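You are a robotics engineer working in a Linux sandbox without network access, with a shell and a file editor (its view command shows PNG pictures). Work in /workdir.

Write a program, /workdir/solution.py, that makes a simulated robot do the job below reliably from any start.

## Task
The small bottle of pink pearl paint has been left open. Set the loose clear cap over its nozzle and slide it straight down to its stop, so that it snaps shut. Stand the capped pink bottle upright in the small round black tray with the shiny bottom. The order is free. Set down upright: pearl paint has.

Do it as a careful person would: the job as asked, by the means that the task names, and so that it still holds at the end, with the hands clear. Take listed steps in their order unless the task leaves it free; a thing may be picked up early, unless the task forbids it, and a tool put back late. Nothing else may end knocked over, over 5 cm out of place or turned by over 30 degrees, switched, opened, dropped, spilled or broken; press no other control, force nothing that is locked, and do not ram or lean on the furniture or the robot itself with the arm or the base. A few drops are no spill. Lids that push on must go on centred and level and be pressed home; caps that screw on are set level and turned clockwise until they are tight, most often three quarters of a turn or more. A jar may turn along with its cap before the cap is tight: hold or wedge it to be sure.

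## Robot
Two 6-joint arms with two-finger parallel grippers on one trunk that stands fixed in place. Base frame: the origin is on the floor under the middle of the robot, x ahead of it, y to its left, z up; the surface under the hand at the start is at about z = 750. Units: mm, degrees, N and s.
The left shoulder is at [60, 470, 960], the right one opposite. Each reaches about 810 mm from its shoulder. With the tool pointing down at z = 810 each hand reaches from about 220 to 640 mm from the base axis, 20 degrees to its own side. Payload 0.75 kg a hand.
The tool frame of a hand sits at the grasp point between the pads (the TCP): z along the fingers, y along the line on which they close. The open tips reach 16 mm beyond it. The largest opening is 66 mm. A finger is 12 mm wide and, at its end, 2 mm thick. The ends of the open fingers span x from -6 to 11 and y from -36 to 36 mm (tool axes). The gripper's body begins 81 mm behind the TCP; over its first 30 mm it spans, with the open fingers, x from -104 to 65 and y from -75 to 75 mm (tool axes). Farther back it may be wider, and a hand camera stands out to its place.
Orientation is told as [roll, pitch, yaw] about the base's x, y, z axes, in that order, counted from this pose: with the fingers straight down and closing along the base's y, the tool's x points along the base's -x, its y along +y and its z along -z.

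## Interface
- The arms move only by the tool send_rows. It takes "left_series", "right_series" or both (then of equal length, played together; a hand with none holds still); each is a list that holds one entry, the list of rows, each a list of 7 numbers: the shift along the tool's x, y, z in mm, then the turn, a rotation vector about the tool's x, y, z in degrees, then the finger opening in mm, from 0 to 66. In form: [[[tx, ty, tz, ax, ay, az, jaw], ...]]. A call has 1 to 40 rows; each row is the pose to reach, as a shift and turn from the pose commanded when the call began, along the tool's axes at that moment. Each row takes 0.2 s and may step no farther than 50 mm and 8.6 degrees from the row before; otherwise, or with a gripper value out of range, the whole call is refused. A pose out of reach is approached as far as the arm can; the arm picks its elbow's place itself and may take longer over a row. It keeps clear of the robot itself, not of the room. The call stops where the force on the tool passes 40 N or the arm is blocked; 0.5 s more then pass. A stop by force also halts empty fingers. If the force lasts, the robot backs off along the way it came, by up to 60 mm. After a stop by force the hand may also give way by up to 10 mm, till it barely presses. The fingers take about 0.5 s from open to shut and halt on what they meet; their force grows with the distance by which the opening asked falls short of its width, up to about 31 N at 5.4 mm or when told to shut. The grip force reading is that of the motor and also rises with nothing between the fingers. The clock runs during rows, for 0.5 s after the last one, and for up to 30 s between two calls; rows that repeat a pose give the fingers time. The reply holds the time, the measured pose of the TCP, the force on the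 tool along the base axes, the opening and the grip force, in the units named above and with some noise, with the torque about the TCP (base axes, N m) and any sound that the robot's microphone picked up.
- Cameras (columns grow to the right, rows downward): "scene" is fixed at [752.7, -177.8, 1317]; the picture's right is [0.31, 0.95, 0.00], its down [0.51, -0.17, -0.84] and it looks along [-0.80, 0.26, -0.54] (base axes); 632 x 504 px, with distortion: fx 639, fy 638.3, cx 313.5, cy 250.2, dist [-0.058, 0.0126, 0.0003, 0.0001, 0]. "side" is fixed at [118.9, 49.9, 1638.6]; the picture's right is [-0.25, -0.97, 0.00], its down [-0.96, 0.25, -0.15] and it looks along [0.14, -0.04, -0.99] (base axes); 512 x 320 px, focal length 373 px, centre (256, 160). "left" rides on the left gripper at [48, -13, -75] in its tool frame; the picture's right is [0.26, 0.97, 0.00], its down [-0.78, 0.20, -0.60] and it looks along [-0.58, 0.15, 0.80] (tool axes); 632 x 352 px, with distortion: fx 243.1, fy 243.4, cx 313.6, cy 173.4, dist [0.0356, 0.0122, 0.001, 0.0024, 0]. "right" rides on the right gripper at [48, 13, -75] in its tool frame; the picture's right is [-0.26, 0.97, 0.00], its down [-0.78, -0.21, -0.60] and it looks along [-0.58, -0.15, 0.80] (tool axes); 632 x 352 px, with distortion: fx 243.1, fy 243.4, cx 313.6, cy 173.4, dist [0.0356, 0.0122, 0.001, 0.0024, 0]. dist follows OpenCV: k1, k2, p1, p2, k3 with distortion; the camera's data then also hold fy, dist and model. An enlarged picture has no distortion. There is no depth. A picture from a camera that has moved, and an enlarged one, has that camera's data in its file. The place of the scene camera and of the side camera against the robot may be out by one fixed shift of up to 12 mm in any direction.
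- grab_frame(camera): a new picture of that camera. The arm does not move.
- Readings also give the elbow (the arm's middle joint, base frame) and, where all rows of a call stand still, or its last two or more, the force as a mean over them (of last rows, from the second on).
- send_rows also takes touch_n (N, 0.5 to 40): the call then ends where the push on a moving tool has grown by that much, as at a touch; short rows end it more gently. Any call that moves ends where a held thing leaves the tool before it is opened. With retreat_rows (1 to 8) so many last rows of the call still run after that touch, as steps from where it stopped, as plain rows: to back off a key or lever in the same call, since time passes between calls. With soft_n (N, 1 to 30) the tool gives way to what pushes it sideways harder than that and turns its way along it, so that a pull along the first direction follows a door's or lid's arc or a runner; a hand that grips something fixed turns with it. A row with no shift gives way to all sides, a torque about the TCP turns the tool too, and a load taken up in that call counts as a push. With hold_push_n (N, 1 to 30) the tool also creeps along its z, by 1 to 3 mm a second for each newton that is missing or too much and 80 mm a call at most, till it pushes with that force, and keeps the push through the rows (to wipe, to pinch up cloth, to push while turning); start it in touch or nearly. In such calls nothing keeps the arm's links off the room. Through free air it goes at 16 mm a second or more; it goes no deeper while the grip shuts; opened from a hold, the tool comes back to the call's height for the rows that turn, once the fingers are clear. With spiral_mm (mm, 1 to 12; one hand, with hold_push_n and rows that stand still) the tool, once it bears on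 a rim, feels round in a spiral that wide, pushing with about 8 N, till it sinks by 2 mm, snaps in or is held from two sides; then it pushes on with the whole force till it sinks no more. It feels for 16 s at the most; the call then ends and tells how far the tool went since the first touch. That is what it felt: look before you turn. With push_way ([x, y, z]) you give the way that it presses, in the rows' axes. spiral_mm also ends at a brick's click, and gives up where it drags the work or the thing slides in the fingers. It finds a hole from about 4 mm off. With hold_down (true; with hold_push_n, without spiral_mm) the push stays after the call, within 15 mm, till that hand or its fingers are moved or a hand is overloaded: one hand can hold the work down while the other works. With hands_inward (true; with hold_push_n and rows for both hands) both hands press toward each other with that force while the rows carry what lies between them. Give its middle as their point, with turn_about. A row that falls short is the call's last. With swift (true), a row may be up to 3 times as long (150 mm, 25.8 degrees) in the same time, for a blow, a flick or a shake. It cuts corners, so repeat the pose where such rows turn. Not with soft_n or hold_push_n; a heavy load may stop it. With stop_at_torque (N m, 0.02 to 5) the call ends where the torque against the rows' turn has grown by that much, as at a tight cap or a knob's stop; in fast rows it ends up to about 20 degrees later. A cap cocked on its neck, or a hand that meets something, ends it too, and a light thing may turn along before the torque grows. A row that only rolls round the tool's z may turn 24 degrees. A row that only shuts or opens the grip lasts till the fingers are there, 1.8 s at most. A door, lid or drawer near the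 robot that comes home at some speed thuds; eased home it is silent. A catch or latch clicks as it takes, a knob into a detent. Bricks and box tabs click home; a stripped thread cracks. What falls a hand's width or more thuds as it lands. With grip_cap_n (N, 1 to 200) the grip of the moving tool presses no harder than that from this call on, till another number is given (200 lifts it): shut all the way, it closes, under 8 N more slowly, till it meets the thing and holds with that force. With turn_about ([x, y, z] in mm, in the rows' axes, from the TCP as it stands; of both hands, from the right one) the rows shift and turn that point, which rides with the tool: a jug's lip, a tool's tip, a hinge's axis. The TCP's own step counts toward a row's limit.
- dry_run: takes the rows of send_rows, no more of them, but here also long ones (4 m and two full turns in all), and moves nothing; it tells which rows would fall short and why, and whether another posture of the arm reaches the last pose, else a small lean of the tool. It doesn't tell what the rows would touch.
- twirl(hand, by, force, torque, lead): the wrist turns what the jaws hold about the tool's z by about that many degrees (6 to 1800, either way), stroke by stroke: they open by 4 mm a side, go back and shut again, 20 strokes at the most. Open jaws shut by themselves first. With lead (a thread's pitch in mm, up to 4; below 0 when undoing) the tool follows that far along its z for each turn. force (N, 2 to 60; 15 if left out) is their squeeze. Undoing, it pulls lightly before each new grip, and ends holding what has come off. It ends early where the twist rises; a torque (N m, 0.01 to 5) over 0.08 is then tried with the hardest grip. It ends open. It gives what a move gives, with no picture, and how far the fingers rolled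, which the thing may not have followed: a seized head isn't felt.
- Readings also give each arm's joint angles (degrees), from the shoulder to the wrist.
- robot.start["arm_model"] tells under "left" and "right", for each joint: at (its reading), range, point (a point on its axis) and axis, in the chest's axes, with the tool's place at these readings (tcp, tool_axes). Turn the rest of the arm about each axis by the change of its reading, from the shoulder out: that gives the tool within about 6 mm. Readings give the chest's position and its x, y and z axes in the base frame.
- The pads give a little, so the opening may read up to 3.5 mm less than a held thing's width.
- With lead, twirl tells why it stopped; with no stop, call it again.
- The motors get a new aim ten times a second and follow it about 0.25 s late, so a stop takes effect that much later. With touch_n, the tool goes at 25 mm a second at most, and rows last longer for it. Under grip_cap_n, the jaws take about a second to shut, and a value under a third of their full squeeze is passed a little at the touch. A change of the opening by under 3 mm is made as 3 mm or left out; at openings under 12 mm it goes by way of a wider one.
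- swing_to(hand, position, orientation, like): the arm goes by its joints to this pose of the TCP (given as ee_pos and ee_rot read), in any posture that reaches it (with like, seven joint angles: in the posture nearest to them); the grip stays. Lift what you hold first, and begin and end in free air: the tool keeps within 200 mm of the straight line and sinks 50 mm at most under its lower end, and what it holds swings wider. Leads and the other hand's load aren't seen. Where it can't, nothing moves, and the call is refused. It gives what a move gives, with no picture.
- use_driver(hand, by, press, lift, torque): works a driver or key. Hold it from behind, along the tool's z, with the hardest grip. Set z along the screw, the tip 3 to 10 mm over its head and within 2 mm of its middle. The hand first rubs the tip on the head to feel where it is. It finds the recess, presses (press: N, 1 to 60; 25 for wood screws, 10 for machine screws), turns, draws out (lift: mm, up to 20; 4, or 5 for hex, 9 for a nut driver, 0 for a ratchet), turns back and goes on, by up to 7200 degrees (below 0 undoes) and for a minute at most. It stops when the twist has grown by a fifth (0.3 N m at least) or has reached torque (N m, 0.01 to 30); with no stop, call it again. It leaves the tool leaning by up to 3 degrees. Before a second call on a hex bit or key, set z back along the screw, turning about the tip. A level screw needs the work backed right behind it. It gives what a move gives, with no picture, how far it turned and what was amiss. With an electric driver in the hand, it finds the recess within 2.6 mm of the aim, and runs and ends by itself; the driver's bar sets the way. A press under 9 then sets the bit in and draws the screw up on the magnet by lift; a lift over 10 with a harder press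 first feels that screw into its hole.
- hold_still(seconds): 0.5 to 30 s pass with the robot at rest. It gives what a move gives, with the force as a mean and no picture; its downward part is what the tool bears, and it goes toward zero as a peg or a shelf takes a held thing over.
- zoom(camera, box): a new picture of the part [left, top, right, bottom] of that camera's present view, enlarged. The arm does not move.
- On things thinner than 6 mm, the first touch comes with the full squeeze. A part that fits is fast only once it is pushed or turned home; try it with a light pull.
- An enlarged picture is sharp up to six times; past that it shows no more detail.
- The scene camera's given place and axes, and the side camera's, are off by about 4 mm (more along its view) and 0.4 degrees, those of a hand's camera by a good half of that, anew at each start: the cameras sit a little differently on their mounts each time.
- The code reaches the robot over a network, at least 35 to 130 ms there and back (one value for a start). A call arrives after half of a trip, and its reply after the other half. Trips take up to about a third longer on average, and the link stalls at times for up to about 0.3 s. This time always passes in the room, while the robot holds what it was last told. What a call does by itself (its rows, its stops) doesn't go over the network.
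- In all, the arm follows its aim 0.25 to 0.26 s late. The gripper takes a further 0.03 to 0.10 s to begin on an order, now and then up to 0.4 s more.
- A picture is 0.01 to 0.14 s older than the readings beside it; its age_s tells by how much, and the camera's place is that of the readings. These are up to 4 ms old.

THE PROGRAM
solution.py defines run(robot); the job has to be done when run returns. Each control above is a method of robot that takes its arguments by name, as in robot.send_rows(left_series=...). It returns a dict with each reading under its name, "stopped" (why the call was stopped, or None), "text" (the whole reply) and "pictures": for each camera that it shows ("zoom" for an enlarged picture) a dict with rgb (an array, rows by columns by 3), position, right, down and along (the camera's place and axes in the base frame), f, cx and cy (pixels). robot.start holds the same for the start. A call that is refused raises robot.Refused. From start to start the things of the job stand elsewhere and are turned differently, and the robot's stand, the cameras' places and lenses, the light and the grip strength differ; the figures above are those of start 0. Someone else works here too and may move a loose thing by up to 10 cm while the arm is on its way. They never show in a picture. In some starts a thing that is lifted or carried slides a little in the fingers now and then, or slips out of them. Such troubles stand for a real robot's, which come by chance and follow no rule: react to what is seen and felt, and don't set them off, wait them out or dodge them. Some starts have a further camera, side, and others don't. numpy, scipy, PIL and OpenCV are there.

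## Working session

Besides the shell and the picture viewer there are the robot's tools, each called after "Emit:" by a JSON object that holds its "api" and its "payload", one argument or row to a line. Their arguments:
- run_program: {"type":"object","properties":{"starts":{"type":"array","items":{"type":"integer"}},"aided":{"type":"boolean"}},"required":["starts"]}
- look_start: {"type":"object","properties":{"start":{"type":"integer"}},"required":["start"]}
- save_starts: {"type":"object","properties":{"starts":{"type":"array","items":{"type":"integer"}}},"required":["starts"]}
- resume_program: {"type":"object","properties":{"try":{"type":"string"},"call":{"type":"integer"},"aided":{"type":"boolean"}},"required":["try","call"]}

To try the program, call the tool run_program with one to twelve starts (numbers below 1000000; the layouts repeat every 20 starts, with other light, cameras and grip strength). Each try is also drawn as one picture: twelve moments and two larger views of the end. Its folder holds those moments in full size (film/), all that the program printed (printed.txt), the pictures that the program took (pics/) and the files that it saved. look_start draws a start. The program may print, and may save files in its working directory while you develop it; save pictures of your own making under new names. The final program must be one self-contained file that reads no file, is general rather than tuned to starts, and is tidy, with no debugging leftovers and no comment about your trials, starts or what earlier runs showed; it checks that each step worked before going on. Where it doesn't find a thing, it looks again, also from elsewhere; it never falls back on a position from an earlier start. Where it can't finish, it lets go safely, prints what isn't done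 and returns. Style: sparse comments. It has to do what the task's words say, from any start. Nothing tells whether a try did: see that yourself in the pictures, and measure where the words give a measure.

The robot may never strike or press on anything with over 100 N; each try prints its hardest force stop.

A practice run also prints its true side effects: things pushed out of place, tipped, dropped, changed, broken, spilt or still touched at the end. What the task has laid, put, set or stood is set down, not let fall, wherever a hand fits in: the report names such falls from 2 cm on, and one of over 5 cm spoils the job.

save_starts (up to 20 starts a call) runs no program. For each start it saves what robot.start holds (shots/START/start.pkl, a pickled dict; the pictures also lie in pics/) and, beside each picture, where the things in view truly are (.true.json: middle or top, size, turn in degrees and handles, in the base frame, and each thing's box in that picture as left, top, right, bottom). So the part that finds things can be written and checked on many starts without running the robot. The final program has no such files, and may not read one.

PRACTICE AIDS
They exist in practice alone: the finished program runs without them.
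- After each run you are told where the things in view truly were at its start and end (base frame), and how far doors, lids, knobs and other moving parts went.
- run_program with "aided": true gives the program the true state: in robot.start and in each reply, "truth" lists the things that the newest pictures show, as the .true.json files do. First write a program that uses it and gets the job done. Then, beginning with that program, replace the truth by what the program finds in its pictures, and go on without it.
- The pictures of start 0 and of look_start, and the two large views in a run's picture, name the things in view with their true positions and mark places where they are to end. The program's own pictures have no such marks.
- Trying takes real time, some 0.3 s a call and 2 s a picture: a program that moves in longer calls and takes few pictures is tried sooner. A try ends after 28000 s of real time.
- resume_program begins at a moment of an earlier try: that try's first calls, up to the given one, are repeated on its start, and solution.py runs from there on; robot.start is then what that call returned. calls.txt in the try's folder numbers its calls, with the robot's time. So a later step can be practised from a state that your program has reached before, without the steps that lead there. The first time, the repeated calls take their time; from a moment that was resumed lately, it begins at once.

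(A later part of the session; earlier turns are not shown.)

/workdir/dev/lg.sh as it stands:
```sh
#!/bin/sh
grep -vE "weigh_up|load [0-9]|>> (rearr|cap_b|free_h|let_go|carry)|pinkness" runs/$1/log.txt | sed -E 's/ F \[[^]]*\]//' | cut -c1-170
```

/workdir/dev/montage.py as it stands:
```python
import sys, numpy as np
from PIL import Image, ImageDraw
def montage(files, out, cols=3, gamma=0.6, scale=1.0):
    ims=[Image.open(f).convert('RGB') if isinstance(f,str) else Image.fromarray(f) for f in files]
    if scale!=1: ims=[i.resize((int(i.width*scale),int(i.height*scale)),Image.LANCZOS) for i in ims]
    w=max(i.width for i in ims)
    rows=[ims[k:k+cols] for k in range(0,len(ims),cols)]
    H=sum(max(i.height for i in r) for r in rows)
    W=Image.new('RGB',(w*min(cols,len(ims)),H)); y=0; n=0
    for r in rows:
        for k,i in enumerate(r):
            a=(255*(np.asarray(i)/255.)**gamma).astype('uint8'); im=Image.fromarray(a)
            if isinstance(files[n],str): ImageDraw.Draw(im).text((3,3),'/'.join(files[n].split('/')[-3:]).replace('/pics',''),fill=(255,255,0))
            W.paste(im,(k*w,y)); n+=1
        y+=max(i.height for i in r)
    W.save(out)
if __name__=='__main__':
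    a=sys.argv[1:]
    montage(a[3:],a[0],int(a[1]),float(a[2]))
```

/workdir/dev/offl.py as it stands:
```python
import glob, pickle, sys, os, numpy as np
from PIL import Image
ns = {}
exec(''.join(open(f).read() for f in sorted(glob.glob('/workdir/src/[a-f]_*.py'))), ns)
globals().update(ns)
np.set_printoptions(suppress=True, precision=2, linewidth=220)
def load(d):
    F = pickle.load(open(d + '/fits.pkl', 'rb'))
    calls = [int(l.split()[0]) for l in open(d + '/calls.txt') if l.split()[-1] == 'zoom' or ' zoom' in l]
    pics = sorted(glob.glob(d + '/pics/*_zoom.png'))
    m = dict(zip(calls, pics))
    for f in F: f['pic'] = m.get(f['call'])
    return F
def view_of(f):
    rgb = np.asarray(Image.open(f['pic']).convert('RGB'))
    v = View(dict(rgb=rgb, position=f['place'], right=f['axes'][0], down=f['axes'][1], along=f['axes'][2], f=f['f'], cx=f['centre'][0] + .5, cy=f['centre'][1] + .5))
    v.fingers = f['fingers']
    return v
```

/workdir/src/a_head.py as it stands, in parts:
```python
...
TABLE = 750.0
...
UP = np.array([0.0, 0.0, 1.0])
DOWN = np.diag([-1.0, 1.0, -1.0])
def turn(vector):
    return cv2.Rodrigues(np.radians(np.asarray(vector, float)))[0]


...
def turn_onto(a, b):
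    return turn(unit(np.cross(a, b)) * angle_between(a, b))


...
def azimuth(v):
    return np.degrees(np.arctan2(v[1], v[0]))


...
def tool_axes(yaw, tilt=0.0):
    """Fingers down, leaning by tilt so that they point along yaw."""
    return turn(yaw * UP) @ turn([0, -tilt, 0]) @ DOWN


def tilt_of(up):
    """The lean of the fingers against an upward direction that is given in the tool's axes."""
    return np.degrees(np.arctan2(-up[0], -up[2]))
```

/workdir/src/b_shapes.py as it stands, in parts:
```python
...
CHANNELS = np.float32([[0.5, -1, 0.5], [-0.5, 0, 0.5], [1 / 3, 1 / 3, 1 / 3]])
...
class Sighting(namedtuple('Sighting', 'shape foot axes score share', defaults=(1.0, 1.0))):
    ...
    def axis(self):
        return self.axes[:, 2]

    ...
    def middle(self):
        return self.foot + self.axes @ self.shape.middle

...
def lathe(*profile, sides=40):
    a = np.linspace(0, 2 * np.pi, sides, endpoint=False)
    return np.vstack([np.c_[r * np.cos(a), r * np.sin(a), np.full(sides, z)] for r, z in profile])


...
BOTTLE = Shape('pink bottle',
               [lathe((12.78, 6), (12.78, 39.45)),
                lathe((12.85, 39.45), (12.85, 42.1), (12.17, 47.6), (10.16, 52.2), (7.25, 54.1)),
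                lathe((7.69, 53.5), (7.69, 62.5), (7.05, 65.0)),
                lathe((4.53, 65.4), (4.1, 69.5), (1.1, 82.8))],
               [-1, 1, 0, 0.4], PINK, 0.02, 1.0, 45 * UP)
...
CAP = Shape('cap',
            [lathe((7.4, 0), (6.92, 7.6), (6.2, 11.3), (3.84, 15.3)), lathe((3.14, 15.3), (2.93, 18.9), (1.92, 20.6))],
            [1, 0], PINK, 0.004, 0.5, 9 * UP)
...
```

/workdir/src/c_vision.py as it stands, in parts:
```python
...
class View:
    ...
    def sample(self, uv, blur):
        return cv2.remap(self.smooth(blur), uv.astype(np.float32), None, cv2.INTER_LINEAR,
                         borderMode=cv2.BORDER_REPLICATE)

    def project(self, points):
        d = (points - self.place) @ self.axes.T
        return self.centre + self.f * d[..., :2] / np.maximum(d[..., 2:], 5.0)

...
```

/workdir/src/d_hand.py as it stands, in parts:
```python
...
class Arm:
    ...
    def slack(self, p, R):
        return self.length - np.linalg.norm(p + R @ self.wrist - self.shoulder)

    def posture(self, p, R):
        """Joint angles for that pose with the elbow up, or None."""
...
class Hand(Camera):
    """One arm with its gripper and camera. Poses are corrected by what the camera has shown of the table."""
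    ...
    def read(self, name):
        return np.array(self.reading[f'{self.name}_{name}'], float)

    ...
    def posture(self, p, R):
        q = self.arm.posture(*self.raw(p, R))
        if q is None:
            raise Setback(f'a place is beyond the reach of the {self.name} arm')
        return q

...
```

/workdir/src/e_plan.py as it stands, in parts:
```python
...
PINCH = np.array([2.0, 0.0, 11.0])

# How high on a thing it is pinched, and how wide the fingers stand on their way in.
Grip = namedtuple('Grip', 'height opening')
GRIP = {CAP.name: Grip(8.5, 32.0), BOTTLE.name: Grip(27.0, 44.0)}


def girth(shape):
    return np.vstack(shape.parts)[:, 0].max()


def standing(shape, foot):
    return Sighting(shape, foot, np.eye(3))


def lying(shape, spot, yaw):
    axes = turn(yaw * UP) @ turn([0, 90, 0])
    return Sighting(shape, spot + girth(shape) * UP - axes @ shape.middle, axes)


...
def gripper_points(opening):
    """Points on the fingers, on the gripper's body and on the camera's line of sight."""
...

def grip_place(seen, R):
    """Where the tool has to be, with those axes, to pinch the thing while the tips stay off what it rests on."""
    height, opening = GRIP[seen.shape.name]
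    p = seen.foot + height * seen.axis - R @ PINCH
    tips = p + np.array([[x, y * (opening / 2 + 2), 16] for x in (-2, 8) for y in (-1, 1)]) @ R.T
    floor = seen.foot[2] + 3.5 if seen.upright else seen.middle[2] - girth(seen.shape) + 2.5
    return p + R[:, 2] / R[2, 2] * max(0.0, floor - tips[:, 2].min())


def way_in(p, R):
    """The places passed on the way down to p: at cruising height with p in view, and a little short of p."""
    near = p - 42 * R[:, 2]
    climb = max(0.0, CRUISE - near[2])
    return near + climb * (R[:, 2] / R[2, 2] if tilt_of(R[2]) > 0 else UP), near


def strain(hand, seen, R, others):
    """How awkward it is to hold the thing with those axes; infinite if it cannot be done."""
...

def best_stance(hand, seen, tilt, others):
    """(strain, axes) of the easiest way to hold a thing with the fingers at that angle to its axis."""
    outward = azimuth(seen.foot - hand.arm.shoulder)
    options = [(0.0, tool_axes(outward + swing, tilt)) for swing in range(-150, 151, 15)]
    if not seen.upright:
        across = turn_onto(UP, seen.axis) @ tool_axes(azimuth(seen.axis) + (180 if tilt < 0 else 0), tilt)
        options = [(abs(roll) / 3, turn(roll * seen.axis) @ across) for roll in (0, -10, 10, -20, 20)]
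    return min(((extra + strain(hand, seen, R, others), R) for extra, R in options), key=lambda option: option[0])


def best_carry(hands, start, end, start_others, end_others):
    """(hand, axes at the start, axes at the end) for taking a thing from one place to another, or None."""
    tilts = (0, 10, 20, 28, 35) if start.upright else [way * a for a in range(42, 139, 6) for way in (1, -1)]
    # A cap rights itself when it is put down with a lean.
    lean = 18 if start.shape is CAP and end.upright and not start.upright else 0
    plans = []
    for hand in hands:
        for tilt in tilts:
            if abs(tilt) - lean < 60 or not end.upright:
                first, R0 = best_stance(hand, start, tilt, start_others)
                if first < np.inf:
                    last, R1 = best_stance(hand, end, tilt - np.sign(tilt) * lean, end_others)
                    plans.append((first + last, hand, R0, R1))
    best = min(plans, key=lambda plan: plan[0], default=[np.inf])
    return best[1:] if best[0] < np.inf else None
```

```bash
cd /workdir && dev/lg.sh 024_start99 | grep -v "blue bottle" | sed -n '/HOOK tip/,$p' | grep -vE "identify 0\.[0-4]" | cut -c1-130 | head -70; cat dev/feas.py
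```

```text
 387.8 255 ## HOOK tip_bottle
 387.8 255 >> pick cap [ 375. -110.  826.] bottle [ 375. -110.  791.] tray [336.  69. 756.]
 390.7 256 go r [ 377.8 -110.8  887. ] err [ 0.4  0.2 -1. ] jaw 31.2  
 390.7 258   fit 105 pink bottle identify 0.66 1.00 foot [ 377.2 -110.9  750.1] axis [-0.2 -0.1 57.3]
 394.2 260 go r [ 377.6 -108.4  886.9] err [-0.5  1.1 -1.1] jaw 44.4  
 396.3 261 go r [ 378.5 -109.8  830. ] err [ 0.4 -0.3  0. ] jaw 44.4  
 396.3 262   fit 107 pink bottle track 0.66 1.00 foot [ 376.3 -110.6  749.7] axis [ 0.2  0.  57.3]
 398.3 263 go r [ 376.9 -106.4  788. ] err [-1.1  2.7  0. ] jaw 44.4  
 399.7 264 go r [ 376.5 -108.1  786.4] err [-1.5  1.  -1.6] jaw 44.4  
 401.1 265 go r [ 377.  -109.3  786.5] err [-1.  -0.2 -1.5] jaw 44.4  
 402.6 266 go r [ 377.6 -108.8  787.1] err [-0.4  0.3 -0.9] jaw 44.4  
 404.0 267 go r [ 378.  -108.6  787. ] err [ 0.   0.5 -1. ] jaw 44.4  
 404.0 268   fit 108 pink bottle track 0.63 1.00 foot [ 376.6 -110.5  749.7] axis [ 0.  -0.2 57.3]
 407.2 270 go r [ 377.6 -109.8  799.4] err [-0.4 -0.5 -1.8] jaw 24.0  
 410.6 271 go r [ 377.7 -110.   797.2] err [ 0.1 -0.2 -2.2] jaw 24.0  
 415.1 274 go r [ 377.  -108.7  842.8] err [-0.5  1.   0.1] jaw 39.9  
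 416.7 275 >> recover cap [ 333. -132.  763.] bottle [ 368. -132.  763.] tray [336.  69. 756.]
 422.3 279 >> survey cap [ 333. -132.  763.] bottle [ 368. -132.  763.] tray [336.  69. 756.]
 426.8 280 go r [ 256.  -141.3  999.9] err [ 1.  -1.3 -0.1] jaw 30.0  
 428.4 283   fit 110 pink bottle identify 0.75 1.00 foot [ 414.7 -125.3  764.9] axis [-57.2  -3.   -1.8]
 428.4 283 >> restand cap [ 333. -132.  763.] bottle [ 368. -132.  763.] tray [336.  69. 756.]
 428.4 283 >> pick cap [ 333. -132.  763.] bottle [ 368. -132.  763.] tray [336.  69. 756.]
 435.3 284 go r [ 353.3 -127.7  888. ] err [-0.4  0.9  0. ] jaw 66.0  
 435.3 286   fit 112 pink bottle identify 0.73 1.00 foot [ 411.9 -125.6  767.6] axis [-57.2  -3.1  -1.7]
 438.9 288 go r [ 349.4 -127.8  890.5] err [-1.5  1.1  2.5] jaw 44.1  
 441.5 289 go r [ 349.7 -129.8  807. ] err [-1.2 -0.9 -0.4] jaw 44.1  
 441.5 290   fit 113 pink bottle track 0.75 1.00 foot [ 410.9 -123.   766.6] axis [-57.2  -3.4  -1.4]
 443.5 291 go r [ 375.7 -126.7  771.5] err [ 0.1 -1.6 -1.8] jaw 44.1  
 445.0 292 go r [ 376.2 -124.1  775.8] err [0.6 1.  2.5] jaw 44.1  
 446.4 293 go r [ 375.  -124.4  773.4] err [-0.6  0.7  0.1] jaw 44.1  
 447.9 294 go r [ 375.1 -124.3  773.4] err [-0.5  0.8  0.1] jaw 44.1  
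 449.3 295 go r [ 374.8 -125.3  773.1] err [-0.8 -0.2 -0.2] jaw 44.1  
 449.3 296   fit 114 pink bottle track 0.73 1.00 foot [ 411.1 -123.9  765.9] axis [-57.2  -3.5  -1.3]
 452.8 298 go r [ 374.4 -124.7  803.1] err [-0.7  0.5  0.7] jaw 24.0  
 452.8 299   fit 115 pink bottle kept 0.81 1.00 foot [ 410.1 -122.7  795.8] axis [-57.2  -2.6  -1.1]
 458.4 300 go r [ 365.  -125.5  828.5] err [-0.9  0.  -2.1] jaw 24.0  
 458.4 301   fit 116 pink bottle kept 0.77 0.99 foot [ 359.  -120.   792.8] axis [-0.   0.6 57.3]
 458.4 301 >> set_down cap [ 362. -117.  872.] bottle [ 362. -118.  838.] tray [336.  69. 756.]
 460.5 302 go r [ 366.1 -126.1  798.7] err [ 0.1 -0.1 -0.9] jaw 24.0  
 462.0 303 go r [ 365.9 -126.5  790.5] err [-0.1 -0.5 -0.1] jaw 24.0  
 475.8 312 go r [ 391.3 -147.9  806.5] err [-1.  -0.8 -1.4] jaw 43.8  
 477.8 313 go r [ 392.6 -148.1  886.2] err [ 1.3 -0.2 -1.8] jaw 43.8  
 477.8 314   fit 121 pink bottle identify 0.72 0.60 foot [ 361.6 -118.5  747.5] axis [-0.5 -0.8 57.3]
 477.8 314 >> deliver cap [ 364. -118.  826.] bottle [ 364. -118.  791.] tray [336.  69. 756.]
 477.8 314 >> pick cap [ 364. -118.  826.] bottle [ 364. -118.  791.] tray [336.  69. 756.]
 485.6 315 go r [ 350.6 -132.1  890.5] err [0.9 0.4 2.5] jaw 43.8  
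 485.6 317   fit 123 pink bottle identify 0.70 1.00 foot [ 364.7 -117.9  750.2] axis [-0.3  0.  57.3]
 487.6 318 go r [ 351.2 -130.3  887.7] err [-1.3  0.8 -0.3] jaw 43.8  
 489.6 319 go r [ 361.  -123.1  831. ] err [1.8 0.2 1.4] jaw 43.8  
 489.6 320   fit 125 pink bottle track 0.63 1.00 foot [ 363.8 -117.7  749.5] axis [ 0.2 -0.  57.3]
 491.6 321 go r [ 363.6 -117.2  789.3] err [-0.6  0.5  1.1] jaw 43.8  
 493.0 322 go r [ 363.8 -116.6  788.4] err [-0.4  1.1  0.2] jaw 43.8  
 494.5 323 go r [ 362.2 -118.1  787.6] err [-2.  -0.4 -0.6] jaw 43.8  
 495.9 324 go r [ 364.3 -118.1  788.1] err [ 0.1 -0.4 -0.1] jaw 43.8  
 495.9 325   fit 126 pink bottle track 0.59 1.00 foot [ 364.1 -117.8  749.4] axis [ 0.1 -0.  57.3]
 499.4 327 go r [ 364.9 -116.6  820.2] err [0.1 1.  0.8] jaw 24.0  
 499.4 328   fit 127 pink bottle kept 0.79 0.91 foot [ 364.9 -116.4  781.2] axis [ 0.1 -0.  57.3]
 501.8 329 go r [349.3 -53.9 818.3] err [-2.7 -0.3 -1.5] jaw 24.0  
 501.8 330   fit 128 pink bottle kept 0.80 0.92 foot [349.3 -54.1 779.4] axis [ 0.4  0.4 57.3]
 504.2 331 go r [337.8   6.9 816.8] err [ 0.2 -2.4 -1.8] jaw 24.0  
 504.2 332   fit 129 pink bottle kept 0.79 0.92 foot [337.6   6.8 777.8] axis [ 0.6  0.3 57.3]
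 506.6 333 go r [325.4  71.9 815.8] err [-0.4 -0.6 -3.2] jaw 24.0  
 506.6 334   fit 130 pink bottle kept 0.83 0.91 foot [325.4  72.1 776.9] axis [ 0.1  0.2 57.3]
 506.6 335   fit 131 tray identify 0.72 0.62 foot [337.9  70.5 747.1] axis [ 0.4 -0.3 57.3]
 508.6 336 go r [326.4  73.9 820.3] err [1.  2.  1.4] jaw 24.0  
 508.6 337   fit 132 pink bottle kept 0.82 0.90 foot [326.5  74.1 781.4] axis [ 0.   0.  57.3]
 510.2 338 go r [338.   70.5 817.5] err [ 0.2  0.2 -1.4] jaw 24.0  
 510.2 339   fit 133 pink bottle kept 0.83 0.92 foot [338.2  70.6 778.6] axis [ 0.   0.2 57.3]
 510.2 340   fit 134 tray identify 0.73 0.50 foot [338.   70.9 746.6] axis [-0.1  0.  57.3]
 510.2 340 >> set_down cap [338.  71. 855.] bottle [337.  71. 820.] tray [336.  69. 756.]
import pickle,time,sys
for f in ('a_head','b_shapes','c_vision','d_hand','e_plan'): exec(open(f'/workdir/src/{f}.py').read())
class Rb: start=pickle.load(open('/workdir/shots/0/start.pkl','rb'))
hands=[Hand(Rb,'right'),Hand(Rb,'left')]
t=time.time()
for shape in (BOTTLE,CAP):
  for x,y in ((225,0),(330,-150),(330,0),(400,50),(480,0),(480,-150),(560,-30),(600,150)):
    row=''
    for az in range(0,360,30):
        s=lying(shape,np.array([x,y,TABLE]),az); spot=np.array([330.,np.clip(y,-100,100),TABLE])
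        pl=best_carry(hands,s,standing(shape,spot),[],[])
        if pl: row+=' %s%+3d/%+3d'%(pl[0].name[0],tilt_of(pl[1][2]),tilt_of(pl[2][2])); continue
        for yaw in (60,-60,90,-90):
            pl=best_carry(hands,s,lying(shape,spot,yaw),[],[])
            if pl: break
        row+=' %s(%+3d%+3d)'%(pl[0].name[0],tilt_of(pl[1][2]),yaw) if pl else '    --   '
    print(shape.name[:4],x,y,row,'%.1f'%((time.time()-t)/12)); t=time.time()
```

```bash
cd /workdir && dev/lg.sh 024_start99 | awk '$1>=112 && $1<=140' | grep -v "blue b" | cut -c1-140 | head -40; cat > dev/botstat.py <<'E'
import sys, glob, re, pickle
sys.path.insert(0, 'dev')
from offl import *
rows = []
for d in sorted(glob.glob('runs/02[1-9]_*')):
    F = [f for f in load(d) if 'bottle' in f['name'] and f['who'] == 'identify' and f['fit']]
    for f in F:
        s = Sighting(BOTTLE, *f['fit'])
        if s.score < 0.45 or s.share < 0.45: continue
        v = view_of(f)
        ring = s.foot + lathe((12.2, 47)) @ s.axes.T
        facing = (ring - ring.mean(0)) @ (v.place - ring.mean(0))
        uv = v.project(ring[facing > 0.3 * facing.max()])
        c = np.median(np.log(v.sample(uv[None], 1.0)[0]) @ CHANNELS.T, 0)
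        rows.append((f['name'], s.foot[1] > 170, c, s.score, d[5:], f['n']))
for name in ('pink bottle', 'blue bottle'):
    for far in (False, True):
        G = [r for r in rows if r[0] == name and r[1] == far]
        if not G: continue
        A = np.array([[*r[2], r[3]] for r in G]); print(name, far, len(G)); print(np.percentile(A, [0, 2, 50, 98, 100], axis=0))
        if len(G) < 12: print([(r[4], r[5], r[2]) for r in G])
E
timeout 550 python3 dev/botstat.py
```

```text
 112.5 74 go r [ 353.8 -235.   888.9] err [-0.8 -1.   0.9] jaw 30.0  
 112.5 76   fit 31 pink bottle identify 0.78 1.00 foot [ 363.6 -110.8  750.1] axis [-0.1  0.  57.3]
 112.5 76   fit 32 pink bottle identify 0.46 1.00 foot [ 365.1 -121.8  761.5] axis [-7.9 56.7  3.1]
 112.5 78   fit 33 cap identify 0.31 1.00 foot [ 313.  -113.5  753.7] axis [-4.1 -5.  56.9]
 112.5 78   fit 34 cap identify 0.87 1.00 foot [ 308.1 -102.2  755.3] axis [ 32.8 -46.6  -6. ]
 112.5 78 !! pick Replan 
 112.5 78 !! restand Replan 
 112.5 78 !! rearrange Replan 
 112.5 78 !! cap_bottle Replan 
 112.5 78 >> restand cap [ 325. -112.  755.] bottle [ 374. -112.  791.] tray [336.  69. 756.]
 112.5 78 >> pick cap [ 325. -112.  755.] bottle [ 374. -112.  791.] tray [336.  69. 756.]
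 124.4 79 go r [ 314.9 -147.9  889.8] err [-1.1 -1.5  1.8] jaw 30.0  
 124.4 81   fit 35 cap identify 0.61 1.00 foot [ 320.1 -107.4  740.1] axis [-10.1  10.7  55.4]
 124.4 81   fit 36 cap identify 0.88 1.00 foot [ 314.3 -102.2  751.7] axis [ 32.4 -47.2  -2.4]
 127.8 83 go r [ 320.7 -147.5  888.3] err [-1.  -0.9  0.3] jaw 33.0  
 130.5 84 go r [ 322.2 -145.5  801.5] err [0.5 1.1 1. ] jaw 33.0  
 130.5 85   fit 37 cap track 0.89 1.00 foot [ 312.3 -100.5  754.8] axis [ 32.9 -46.7  -4.3]
 132.5 86 go r [ 318.8 -123.1  770.3] err [-0.2 -2.9  1.1] jaw 33.9  
 133.9 87 go r [ 320.7 -120.8  770.3] err [ 1.7 -0.6  1.1] jaw 33.3  
 135.4 88 go r [ 320.8 -120.6  770.3] err [ 1.8 -0.4  1.1] jaw 33.3  
 136.8 89 go r [ 320.9 -120.4  770.1] err [ 1.9 -0.2  0.9] jaw 32.7  
 138.2 90 go r [ 320.8 -120.5  770.1] err [ 1.8 -0.3  0.9] jaw 32.4  
 138.2 91   fit 38 cap track 0.80 1.00 foot [ 313.3 -100.6  755.9] axis [ 32.9 -46.7  -4.3]
 139.4 92 !! pick Setback the right arm was stopped: stopped in row 1 (right hand): the force on the tool passed its limit at 40 N (the read
 139.4 92 !! restand Setback the right arm was stopped: stopped in row 1 (right hand): the force on the tool passed its limit at 40 N (the r
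 139.4 92 !! rearrange Setback the right arm was stopped: stopped in row 1 (right hand): the force on the tool passed its limit at 40 N (the
 139.4 92 !! cap_bottle Setback the right arm was stopped: stopped in row 1 (right hand): the force on the tool passed its limit at 40 N (th
 139.4 92 >> recover cap [ 327. -100.  755.] bottle [ 374. -112.  791.] tray [336.  69. 756.]
pink bottle False 222
[[ 0.18 -0.56  3.86  0.46]
 [ 0.35 -0.3   4.12  0.51]
 [ 0.47 -0.23  4.51  0.72]
 [ 0.51 -0.17  4.81  0.79]
 [ 0.51 -0.07  4.84  0.81]]
pink bottle True 11
[[ 0.26 -0.25  4.26  0.65]
 [ 0.26 -0.25  4.28  0.65]
 [ 0.28  0.16  4.63  0.69]
 [ 0.49  0.24  4.96  0.74]
 [ 0.5   0.24  4.97  0.74]]
[('021_start81', 61, array([ 0.49, -0.21,  4.9 ], dtype=float32)), ('021_start82', 51, array([ 0.5 , -0.22,  4.88], dtype=float32)), ('022_start85', 69, array([ 0.49, -0.25,  4.78], dtype=float32)), ('023_start90', 132, array([ 0.49, -0.19,  4.97], dtype=float32)), ('024_start95', 63, array([0.28, 0.22, 4.81], dtype=float32)), ('024_start98', 63, array([0.27, 0.16, 4.26], dtype=float32)), ('024_start98', 73, array([0.27, 0.16, 4.41], dtype=float32)), ('024_start98', 79, array([0.27, 0.16, 4.33], dtype=float32)), ('024_start98', 105, array([0.26, 0.16, 4.39], dtype=float32)), ('024_start98', 118, array([0.27, 0.16, 4.45], dtype=float32)), ('024_start98', 217, array([0.29, 0.24, 4.63], dtype=float32))]
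blue bottle True 59
[[0.23 0.16 4.36 0.48]
 [0.25 0.16 4.43 0.54]
 [0.29 0.25 4.76 0.66]
 [0.31 0.3  5.14 0.73]
 [0.31 0.31 5.23 0.74]]
```

```bash
cd /workdir && awk '$2>=84 && $2<=93' runs/024_start99/log.txt | cut -c1-140 | head -14; grep TEXT runs/024_start99/log.txt | cut -c260-; grep -n "^ *9[0-3] " runs/024_start99/calls.txt | cut -c1-200; python3 dev/montage.py pics/m.png 2 1 runs/024_start99/fit037.jpg runs/024_start99/fit038.jpg runs/024_start100/fit044.jpg runs/024_start100/fit045.jpg
```

```text
 130.5 84 go r [ 322.2 -145.5  801.5] err [0.5 1.1 1. ] F [-5.3 -6.5  6.4] jaw 33.0  
 130.5 85   fit 37 cap track 0.89 1.00 foot [ 312.3 -100.5  754.8] axis [ 32.9 -46.7  -4.3]
 132.5 86 go r [ 318.8 -123.1  770.3] err [-0.2 -2.9  1.1] F [-12.9 -17.2  17.1] jaw 33.9  
 133.9 87 go r [ 320.7 -120.8  770.3] err [ 1.7 -0.6  1.1] F [-11.5 -14.6  11.6] jaw 33.3  
 135.4 88 go r [ 320.8 -120.6  770.3] err [ 1.8 -0.4  1.1] F [-10.9 -14.   13. ] jaw 33.3  
 136.8 89 go r [ 320.9 -120.4  770.1] err [ 1.9 -0.2  0.9] F [-4.3 -7.6  8.5] jaw 32.7  
 138.2 90 go r [ 320.8 -120.5  770.1] err [ 1.8 -0.3  0.9] F [2.1 1.9 0.5] jaw 32.4  
 138.2 91   fit 38 cap track 0.80 1.00 foot [ 313.3 -100.6  755.9] axis [ 32.9 -46.7  -4.3]
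 139.4 92 !! pick Setback the right arm was stopped: stopped in row 1 (right hand): the force on the tool passed its limit at 40 N (the read
 139.4 92 !! restand Setback the right arm was stopped: stopped in row 1 (right hand): the force on the tool passed its limit at 40 N (the r
 139.4 92 !! rearrange Setback the right arm was stopped: stopped in row 1 (right hand): the force on the tool passed its limit at 40 N (the
 139.4 92 !! cap_bottle Setback the right arm was stopped: stopped in row 1 (right hand): the force on the tool passed its limit at 40 N (th
 139.4 92 >> recover cap [ 327. -100.  755.] bottle [ 374. -112.  791.] tray [336.  69. 756.]
 139.4 92 >> free_hands cap [ 327. -100.  755.] bottle [ 374. -112.  791.] tray [336.  69. 756.]
0.0 | left_joint angles: [20.6, -17.5, 0.0, 120.7, -0.1, 77.8, 5.7] | left_elbow: [29.0, 482.1, 1264.0] | right_ee_pos: [320.9, -120.0, 770.9] | right_ee_rot: [23.2, 27.1, -45.6] | right_
90:90 138.2 s send_rows
91:91 138.4 s zoom
92:92 139.4 s send_rows
93:93 141.0 s send_rows
```

View /workdir/pics/m.png

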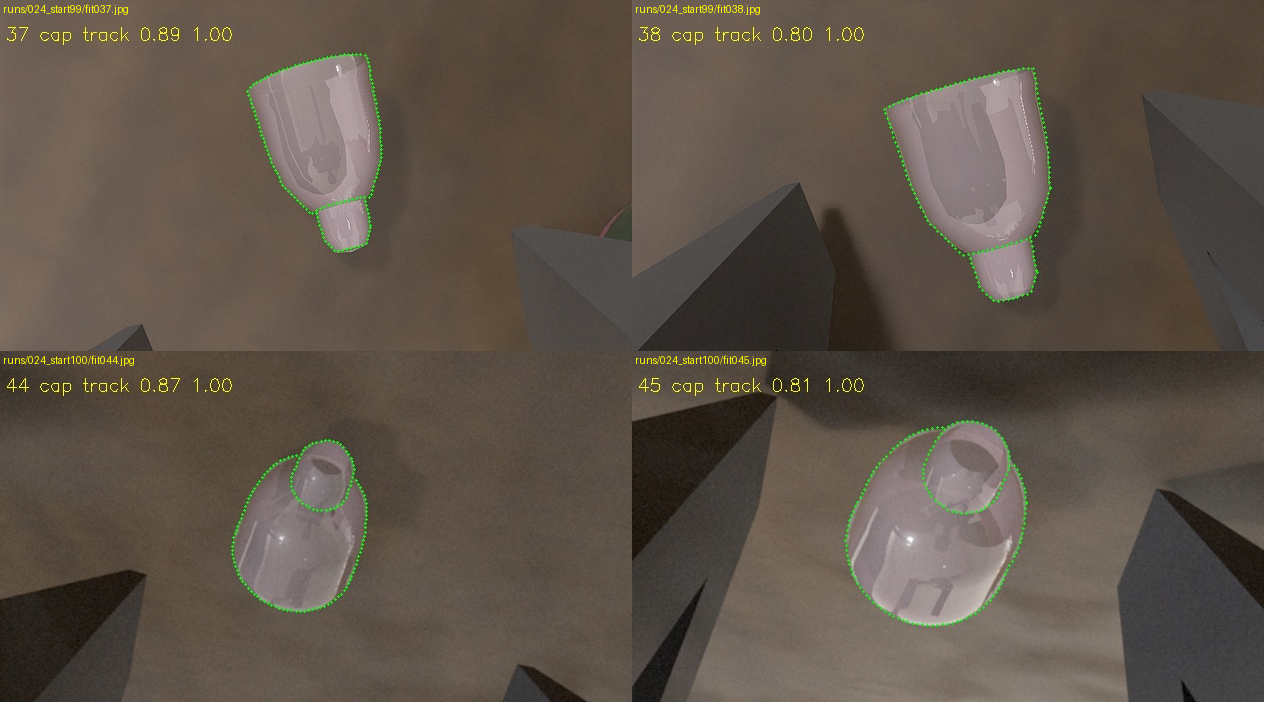

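```bash
cd /workdir && cat > dev/t.py <<'E'
import pickle,time,sys
for f in ('a_head','b_shapes','c_vision','d_hand','e_plan'): exec(open(f'/workdir/src/{f}.py').read())
np.set_printoptions(suppress=True, precision=1, linewidth=220)
class Rb: start=pickle.load(open('/workdir/shots/0/start.pkl','rb'))
hands=[Hand(Rb,'right'),Hand(Rb,'left')]
p=np.array([320.9,-120,770.9]); R=Rotation.from_euler('xyz',[23.2,27.1,-45.6],degrees=True).as_matrix()@DOWN
print(hands[0].arm.posture(p,R), hands[0].arm.slack(p,R), R)
pts=p+gripper_points(32)@R.T
print(pts[np.argsort(pts[:,2])[:6]])
b=pts[(gripper_points(32)[:,2]<-50)]; print(b[np.argsort(b[:,2])[:4]])
print(hands[0].arm.limits)
E
python3 dev/t.py; ls runs/024_start99/film | head -20
```

```text
[ 41.8  29.5 119.7  77.4  26.6  22.7] 251.8048749940254 [[-0.6  0.8 -0. ]
 [ 0.6  0.5  0.6]
 [ 0.5  0.4 -0.8]]
[[ 308.  -121.3  750.6]
 [ 309.4 -120.3  751.3]
 [ 301.8 -114.9  755.2]
 [ 306.8 -131.9  755.6]
 [ 303.2 -114.   755.8]
 [ 311.  -129.1  757.5]]
[[ 327.9 -271.3  763.5]
 [ 344.7 -260.3  771. ]
 [ 314.8 -257.9  773.1]
 [ 361.5 -249.3  778.5]]
[[-175.  175.]
 [-104.   70.]
 [   2.  178.]
 [-175.  175.]
 [   4.  126.]
 [-175.  175.]]
00_0s.png
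01_30s.png
02_47s.png
03_81s.png
04_112s.png
05_157s.png
06_187s.png
07_235s.png
08_298s.png
09_374s.png
10_437s.png
11_538s.png
```

```bash
cd /workdir && cp -r src src_v3 && python3 - <<'E'
import re
p='src/e_plan.py'; s=open(p).read()
s=s.replace('''# How high on a thing it is pinched, and how wide the fingers stand on their way in.
Grip = namedtuple('Grip', 'height opening')
GRIP = {CAP.name: Grip(8.5, 32.0), BOTTLE.name: Grip(27.0, 44.0)}
''','''# How high on a thing it is pinched, how wide the fingers stand on their way in, how high its middle is when it lies,
# how far its top dips then, and with what leans it may be put down so that it still comes to stand.
Grip = namedtuple('Grip', 'height opening rest dip leans')
GRIP = {CAP.name: Grip(8.5, 32.0, 5.0, 4.5, (18, 26)), BOTTLE.name: Grip(27.0, 44.0, 12.8, 0.0, (0,))}
Plan = namedtuple('Plan', 'effort hand first last goal')
''')
s=s.replace('''    axes = turn(yaw * UP) @ turn([0, 90, 0])
    return Sighting(shape, spot + girth(shape) * UP - axes @ shape.middle, axes)
''','''    axes = turn(yaw * UP) @ turn([0, 90 + GRIP[shape.name].dip, 0])
    return Sighting(shape, spot + GRIP[shape.name].rest * UP - axes @ shape.middle, axes)
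''')
a=s.index('def grip_place'); b=s.index('def way_in')
s=s[:a]+'''def grip_place(seen, R):
    """Where the tool has to be, with those axes, to pinch the thing while the tips stay off what it rests on."""
    grip = GRIP[seen.shape.name]
    p = seen.foot + grip.height * seen.axis - R @ PINCH
    tips = p + np.array([[x, y * (grip.opening / 2 + 2), 16] for x in (-2, 8) for y in (-1, 1)]) @ R.T
    if seen.upright:
        return p + R[:, 2] / R[2, 2] * max(0.0, seen.foot[2] + 3.5 - tips[:, 2].min())
    return p + UP * max(0.0, seen.middle[2] - 0.8 * grip.rest - tips[:, 2].min())


'''+s[b:]
a=s.index('def best_stance')
s=s[:a]+'''def best_stance(hand, seen, tilt, others):
    """(strain, axes) of the easiest way to hold a thing with the fingers at that angle to its axis."""
    outward = azimuth(seen.foot - hand.arm.shoulder)
    options = [(0.0, tool_axes(outward + swing, tilt)) for swing in range(-150, 151, 15)]
    if not seen.upright:
        across = turn_onto(UP, seen.axis) @ tool_axes(azimuth(seen.axis) + (180 if tilt < 0 else 0), tilt)
        rolls = (0,) if seen.shape is CAP else (0, -10, 10, -20, 20)
        options = [(abs(roll) / 3, turn(roll * seen.axis) @ across) for roll in rolls]
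    return min(((extra + strain(hand, seen, R, others), R) for extra, R in options), key=lambda option: option[0])


def best_carry(hands, start, goal, start_others, goal_others):
    """The easiest plan for taking a thing from one place to another, or None."""
    tilts = (0, 10, 20, 28, 35) if start.upright else [way * a for a in range(42, 139, 6) for way in (1, -1)]
    leans = GRIP[start.shape.name].leans if goal.upright and not start.upright else (0,)
    plans = []
    for hand in hands:
        for tilt in tilts:
            first, R0 = best_stance(hand, start, tilt, start_others)
            for lean in leans:
                if first < np.inf and (abs(tilt) - lean < 60 or not goal.upright):
                    last, R1 = best_stance(hand, goal, tilt - np.sign(tilt) * lean, goal_others)
                    plans.append(Plan(first + last + lean / 2, hand, R0, R1, goal))
    return min((plan for plan in plans if plan.effort < np.inf), key=lambda plan: plan.effort, default=None)
'''
open(p,'w').write(s)
E
cat > dev/feas.py <<'E'
import pickle,time,sys
for f in ('a_head','b_shapes','c_vision','d_hand','e_plan'): exec(open(f'/workdir/src/{f}.py').read())
class Rb: start=pickle.load(open('/workdir/shots/0/start.pkl','rb'))
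hands=[Hand(Rb,'right'),Hand(Rb,'left')]
t=time.time()
shape=eval(sys.argv[1])
print(' '*12,''.join('%13d'%a for a in range(0,360,30)))
for x,y in [(x,y) for x in (270,330,390,470) for y in (-200,-120,-60,0)]:
    row=''
    for az in range(0,360,30):
        s=lying(shape,np.array([x,y,TABLE]),az); spot=np.array([min(x,390),max(y,-150),TABLE])
        pl=best_carry(hands,s,standing(shape,spot),[],[])
        row+=' %s%+3d/%+3d:%3d'%(pl.hand.name[0],tilt_of(pl.first[2]),tilt_of(pl.last[2]),pl.effort) if pl else '      --     '
    print('%4d %4d'%(x,y),row,'%.1f'%((time.time()-t)/12)); t=time.time()
E
(OMP_NUM_THREADS=1 python3 dev/feas.py CAP > /tmp/a.txt &  OMP_NUM_THREADS=1 python3 dev/feas.py BOTTLE > /tmp/b.txt; wait); cat /tmp/a.txt /tmp/b.txt
```

```text
                         0           30           60           90          120          150          180          210          240          270          300          330
 270 -200  r+34/-34: 27 r-28/+40: 27 r-28/+40: 27 r+28/-40: 57 r-22/+46: 64 r-22/+46: 64 r-22/+46: 67      --           --      r+28/-40: 61 r+34/-34: 27 r+34/-34: 27 0.2
 270 -120  r+34/-34: 27 r-28/+40: 27 r-28/+40: 27 l+28/-40: 58 r-22/+46: 64 r-22/+46: 64 r-22/+46: 65      --           --           --      r+34/-34: 27 r+34/-34: 27 0.3
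 270  -60  r-28/+40: 28 r-28/+40: 31 l+34/-34: 28 l+28/-40: 60 r-22/+46: 64 r-22/+46: 64 l-22/+46: 64 r-22/+46: 67      --      r-22/+46: 68 r+34/-34: 28 r+34/-34: 28 0.3
 270    0  l-28/+40: 36 l+34/-34: 28 l+34/-34: 28 l+28/-40: 61 r-22/+46: 75 r-22/+46: 64 r-22/+46: 64 l-22/+46: 64 l-22/+46: 74 r+28/-40: 61 r+34/-34: 28 r+34/-34: 28 0.3
 330 -200  r+34/-34: 27 r-28/+40: 27 r-28/+40: 27 r+34/-34: 27 r+34/-34: 27 r+34/-34: 27 r+34/-34: 29      --           --      r+34/-34: 29 r+34/-34: 27 r+34/-34: 27 0.4
 330 -120  r-28/+40: 28 r-28/+40: 28 r-28/+40: 30 r-28/+40: 27 r+34/-34: 27 r+34/-34: 28 r+34/-34: 28      --           --      r+34/-34: 30 r+34/-34: 28 r+34/-34: 28 0.4
 330  -60  r-28/+40: 32 r-22/+46: 52 l+34/-34: 28 l-28/+40: 29 l+28/-40: 48 r+34/-34: 28 r+34/-34: 28 r+28/-40: 50      --      r+34/-34: 31 r+34/-34: 28 r+34/-34: 28 0.4
 330    0       --      l-28/+40: 29 l+34/-34: 28 l-28/+40: 30      --      l+34/-34: 30 r+34/-34: 28 r+34/-34: 30      --      r-28/+40: 30 r+34/-34: 28 r-28/+40: 29 0.3
 390 -200  r-28/+40: 27 r-28/+40: 27 r-28/+40: 27 r-28/+40: 28 r+34/-34: 28 r+34/-34: 28 r+34/-34: 30      --      r+40/-28: 35 r+34/-34: 28 r+34/-34: 28 r+34/-34: 28 0.5
 390 -120  r-28/+40: 34 r-22/+46: 49 r-22/+46: 49 l-34/+34: 34 r-28/+40: 28 r+34/-34: 28 r+34/-34: 28 r+46/-29: 48      --      r+34/-34: 29 r+34/-34: 28 r-28/+40: 28 0.4
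 390  -60       --           --           --      l+34/-34: 28 r-28/+40: 40 r+34/-34: 28 r+34/-34: 28 r-28/+40: 33      --      r+34/-34: 29 r+34/-34: 28 r-28/+40: 29 0.4
 390    0       --           --      l+34/-34: 28 l+34/-34: 29 l+28/-40: 49 l-28/+40: 30 r+34/-34: 28 r-28/+40: 30 r+28/-40: 49 r+34/-34: 29 r+34/-34: 28      --      0.5
 470 -200  r-22/+46: 49      --      r-22/+46: 52 r-28/+40: 32 r+34/-34: 27 r+34/-34: 28 r+34/-34: 30      --      r-28/+40: 33 r+34/-34: 28 r+34/-34: 27 r-28/+40: 29 0.5
 470 -120       --           --           --           --      r-28/+40: 35 r+34/-34: 28 r+34/-34: 28      --      r-28/+40: 32 r+34/-34: 28 r+34/-34: 28 r-22/+46: 52 0.3
 470  -60       --           --           --      l+40/-28: 33 l+34/-34: 28 l+34/-34: 28 r+34/-34: 28 r-28/+40: 31 r-28/+40: 31 r+34/-34: 28 r+34/-34: 30      --      0.3
 470    0       --           --           --      l+34/-34: 28 l+34/-34: 30 l-28/+40: 29 r+34/-34: 28 r-28/+40: 29 r+34/-34: 30 r+34/-34: 28      --           --      0.3
                         0           30           60           90          120          150          180          210          240          270          300          330
 270 -200  r-35/+54: 34 r-35/+54: 34 r-35/+54: 33      --           --           --           --           --           --           --      r-35/+54: 35 r-35/+54: 34 0.4
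 270 -120  r-35/+54: 34 r-35/+54: 34 r-35/+54: 33      --           --           --           --           --           --           --      r-35/+54: 35 r-35/+54: 35 0.4
 270  -60  r-35/+54: 34 l-35/+54: 38 l-35/+54: 35      --           --           --           --           --           --           --      r-35/+54: 35 r-35/+54: 35 0.5
 270    0  l-35/+54: 45 l-35/+54: 35 l-35/+54: 35      --           --           --           --           --           --           --      r-35/+54: 35 r-35/+54: 35 0.5
 330 -200  r-35/+54: 34 r-35/+54: 34 r-35/+54: 34 r-35/+54: 34 r+47/-42: 40 r+47/-42: 52 r+47/-42: 42      --      r+47/-42: 54 r-35/+54: 37 r-35/+54: 35 r-35/+54: 35 0.5
 330 -120  r-35/+54: 34 r-35/+54: 37 r-35/+54: 39 r-35/+54: 34 r+47/-42: 54 r+47/-42: 52 r+47/-42: 41      --      r+47/-42: 55 r-35/+54: 37 r-35/+54: 35 r-35/+54: 35 0.5
 330  -60  r-35/+54: 41 l-35/+54: 60 l-35/+54: 35 l-35/+54: 37      --      l+47/-42: 57 l+47/-42: 41      --      r+47/-42: 58 r-35/+54: 38 r-35/+54: 35 r-35/+54: 35 0.6
 330    0       --      l-35/+54: 36 l-35/+54: 35 l-35/+54: 38      --      l+47/-42: 58 l+47/-42: 41 r+47/-42: 58      --      r-35/+54: 38 r-35/+54: 35 r-35/+54: 36 0.6
 390 -200  r-35/+54: 34 r-35/+54: 34 r-35/+54: 34 r-35/+54: 34 r-35/+54: 35 r-35/+54: 35 r-35/+54: 37 r+47/-42: 55 r-41/+48: 50 r-35/+54: 36 r-35/+54: 35 r-35/+54: 34 0.6
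 390 -120  r-35/+54: 44      --           --      l+47/-42: 42 r-35/+54: 35 r-35/+54: 35 r-35/+54: 36 r+47/-42: 45 r+47/-42: 56 r-35/+54: 36 r-35/+54: 35 r-35/+54: 35 0.6
 390  -60       --           --      l+47/-42: 53 l-35/+54: 36 r-35/+54: 57 r-35/+54: 35 r-35/+54: 35 r+47/-42: 45 r+47/-42: 58 r-35/+54: 36 r-35/+54: 35 r-35/+54: 37 0.6
 390    0       --      l-35/+54: 60 l-35/+54: 35 l-35/+54: 36      --      l-35/+54: 38 r-35/+54: 35 r-35/+54: 38      --      r-35/+54: 36 r-35/+54: 35 r-35/+54: 60 0.6
 470 -200       --           --           --      r-35/+54: 41 r-35/+54: 35 r-35/+54: 35 r-35/+54: 38 r+47/-42: 57 r+47/-42: 44 r-35/+54: 35 r-35/+54: 35 r-35/+54: 36 0.5
 470 -120       --           --           --           --      r-35/+54: 43 r-35/+54: 35 r-35/+54: 36 r+47/-42: 57 r+47/-42: 46 r-35/+54: 35 r-35/+54: 35 r-35/+54: 59 0.4
 470  -60       --           --           --      l+47/-42: 54 l-35/+54: 60 r-35/+54: 36 r-35/+54: 35 r+47/-42: 56 r+47/-42: 56 r-35/+54: 35 r-35/+54: 36      --      0.4
 470    0       --           --      l-35/+54: 59 l-35/+54: 35 l-35/+54: 39 l-35/+54: 38 l-35/+54: 36 r-35/+54: 38 r-35/+54: 39 r-35/+54: 35 r-35/+54: 59      --      0.4
```

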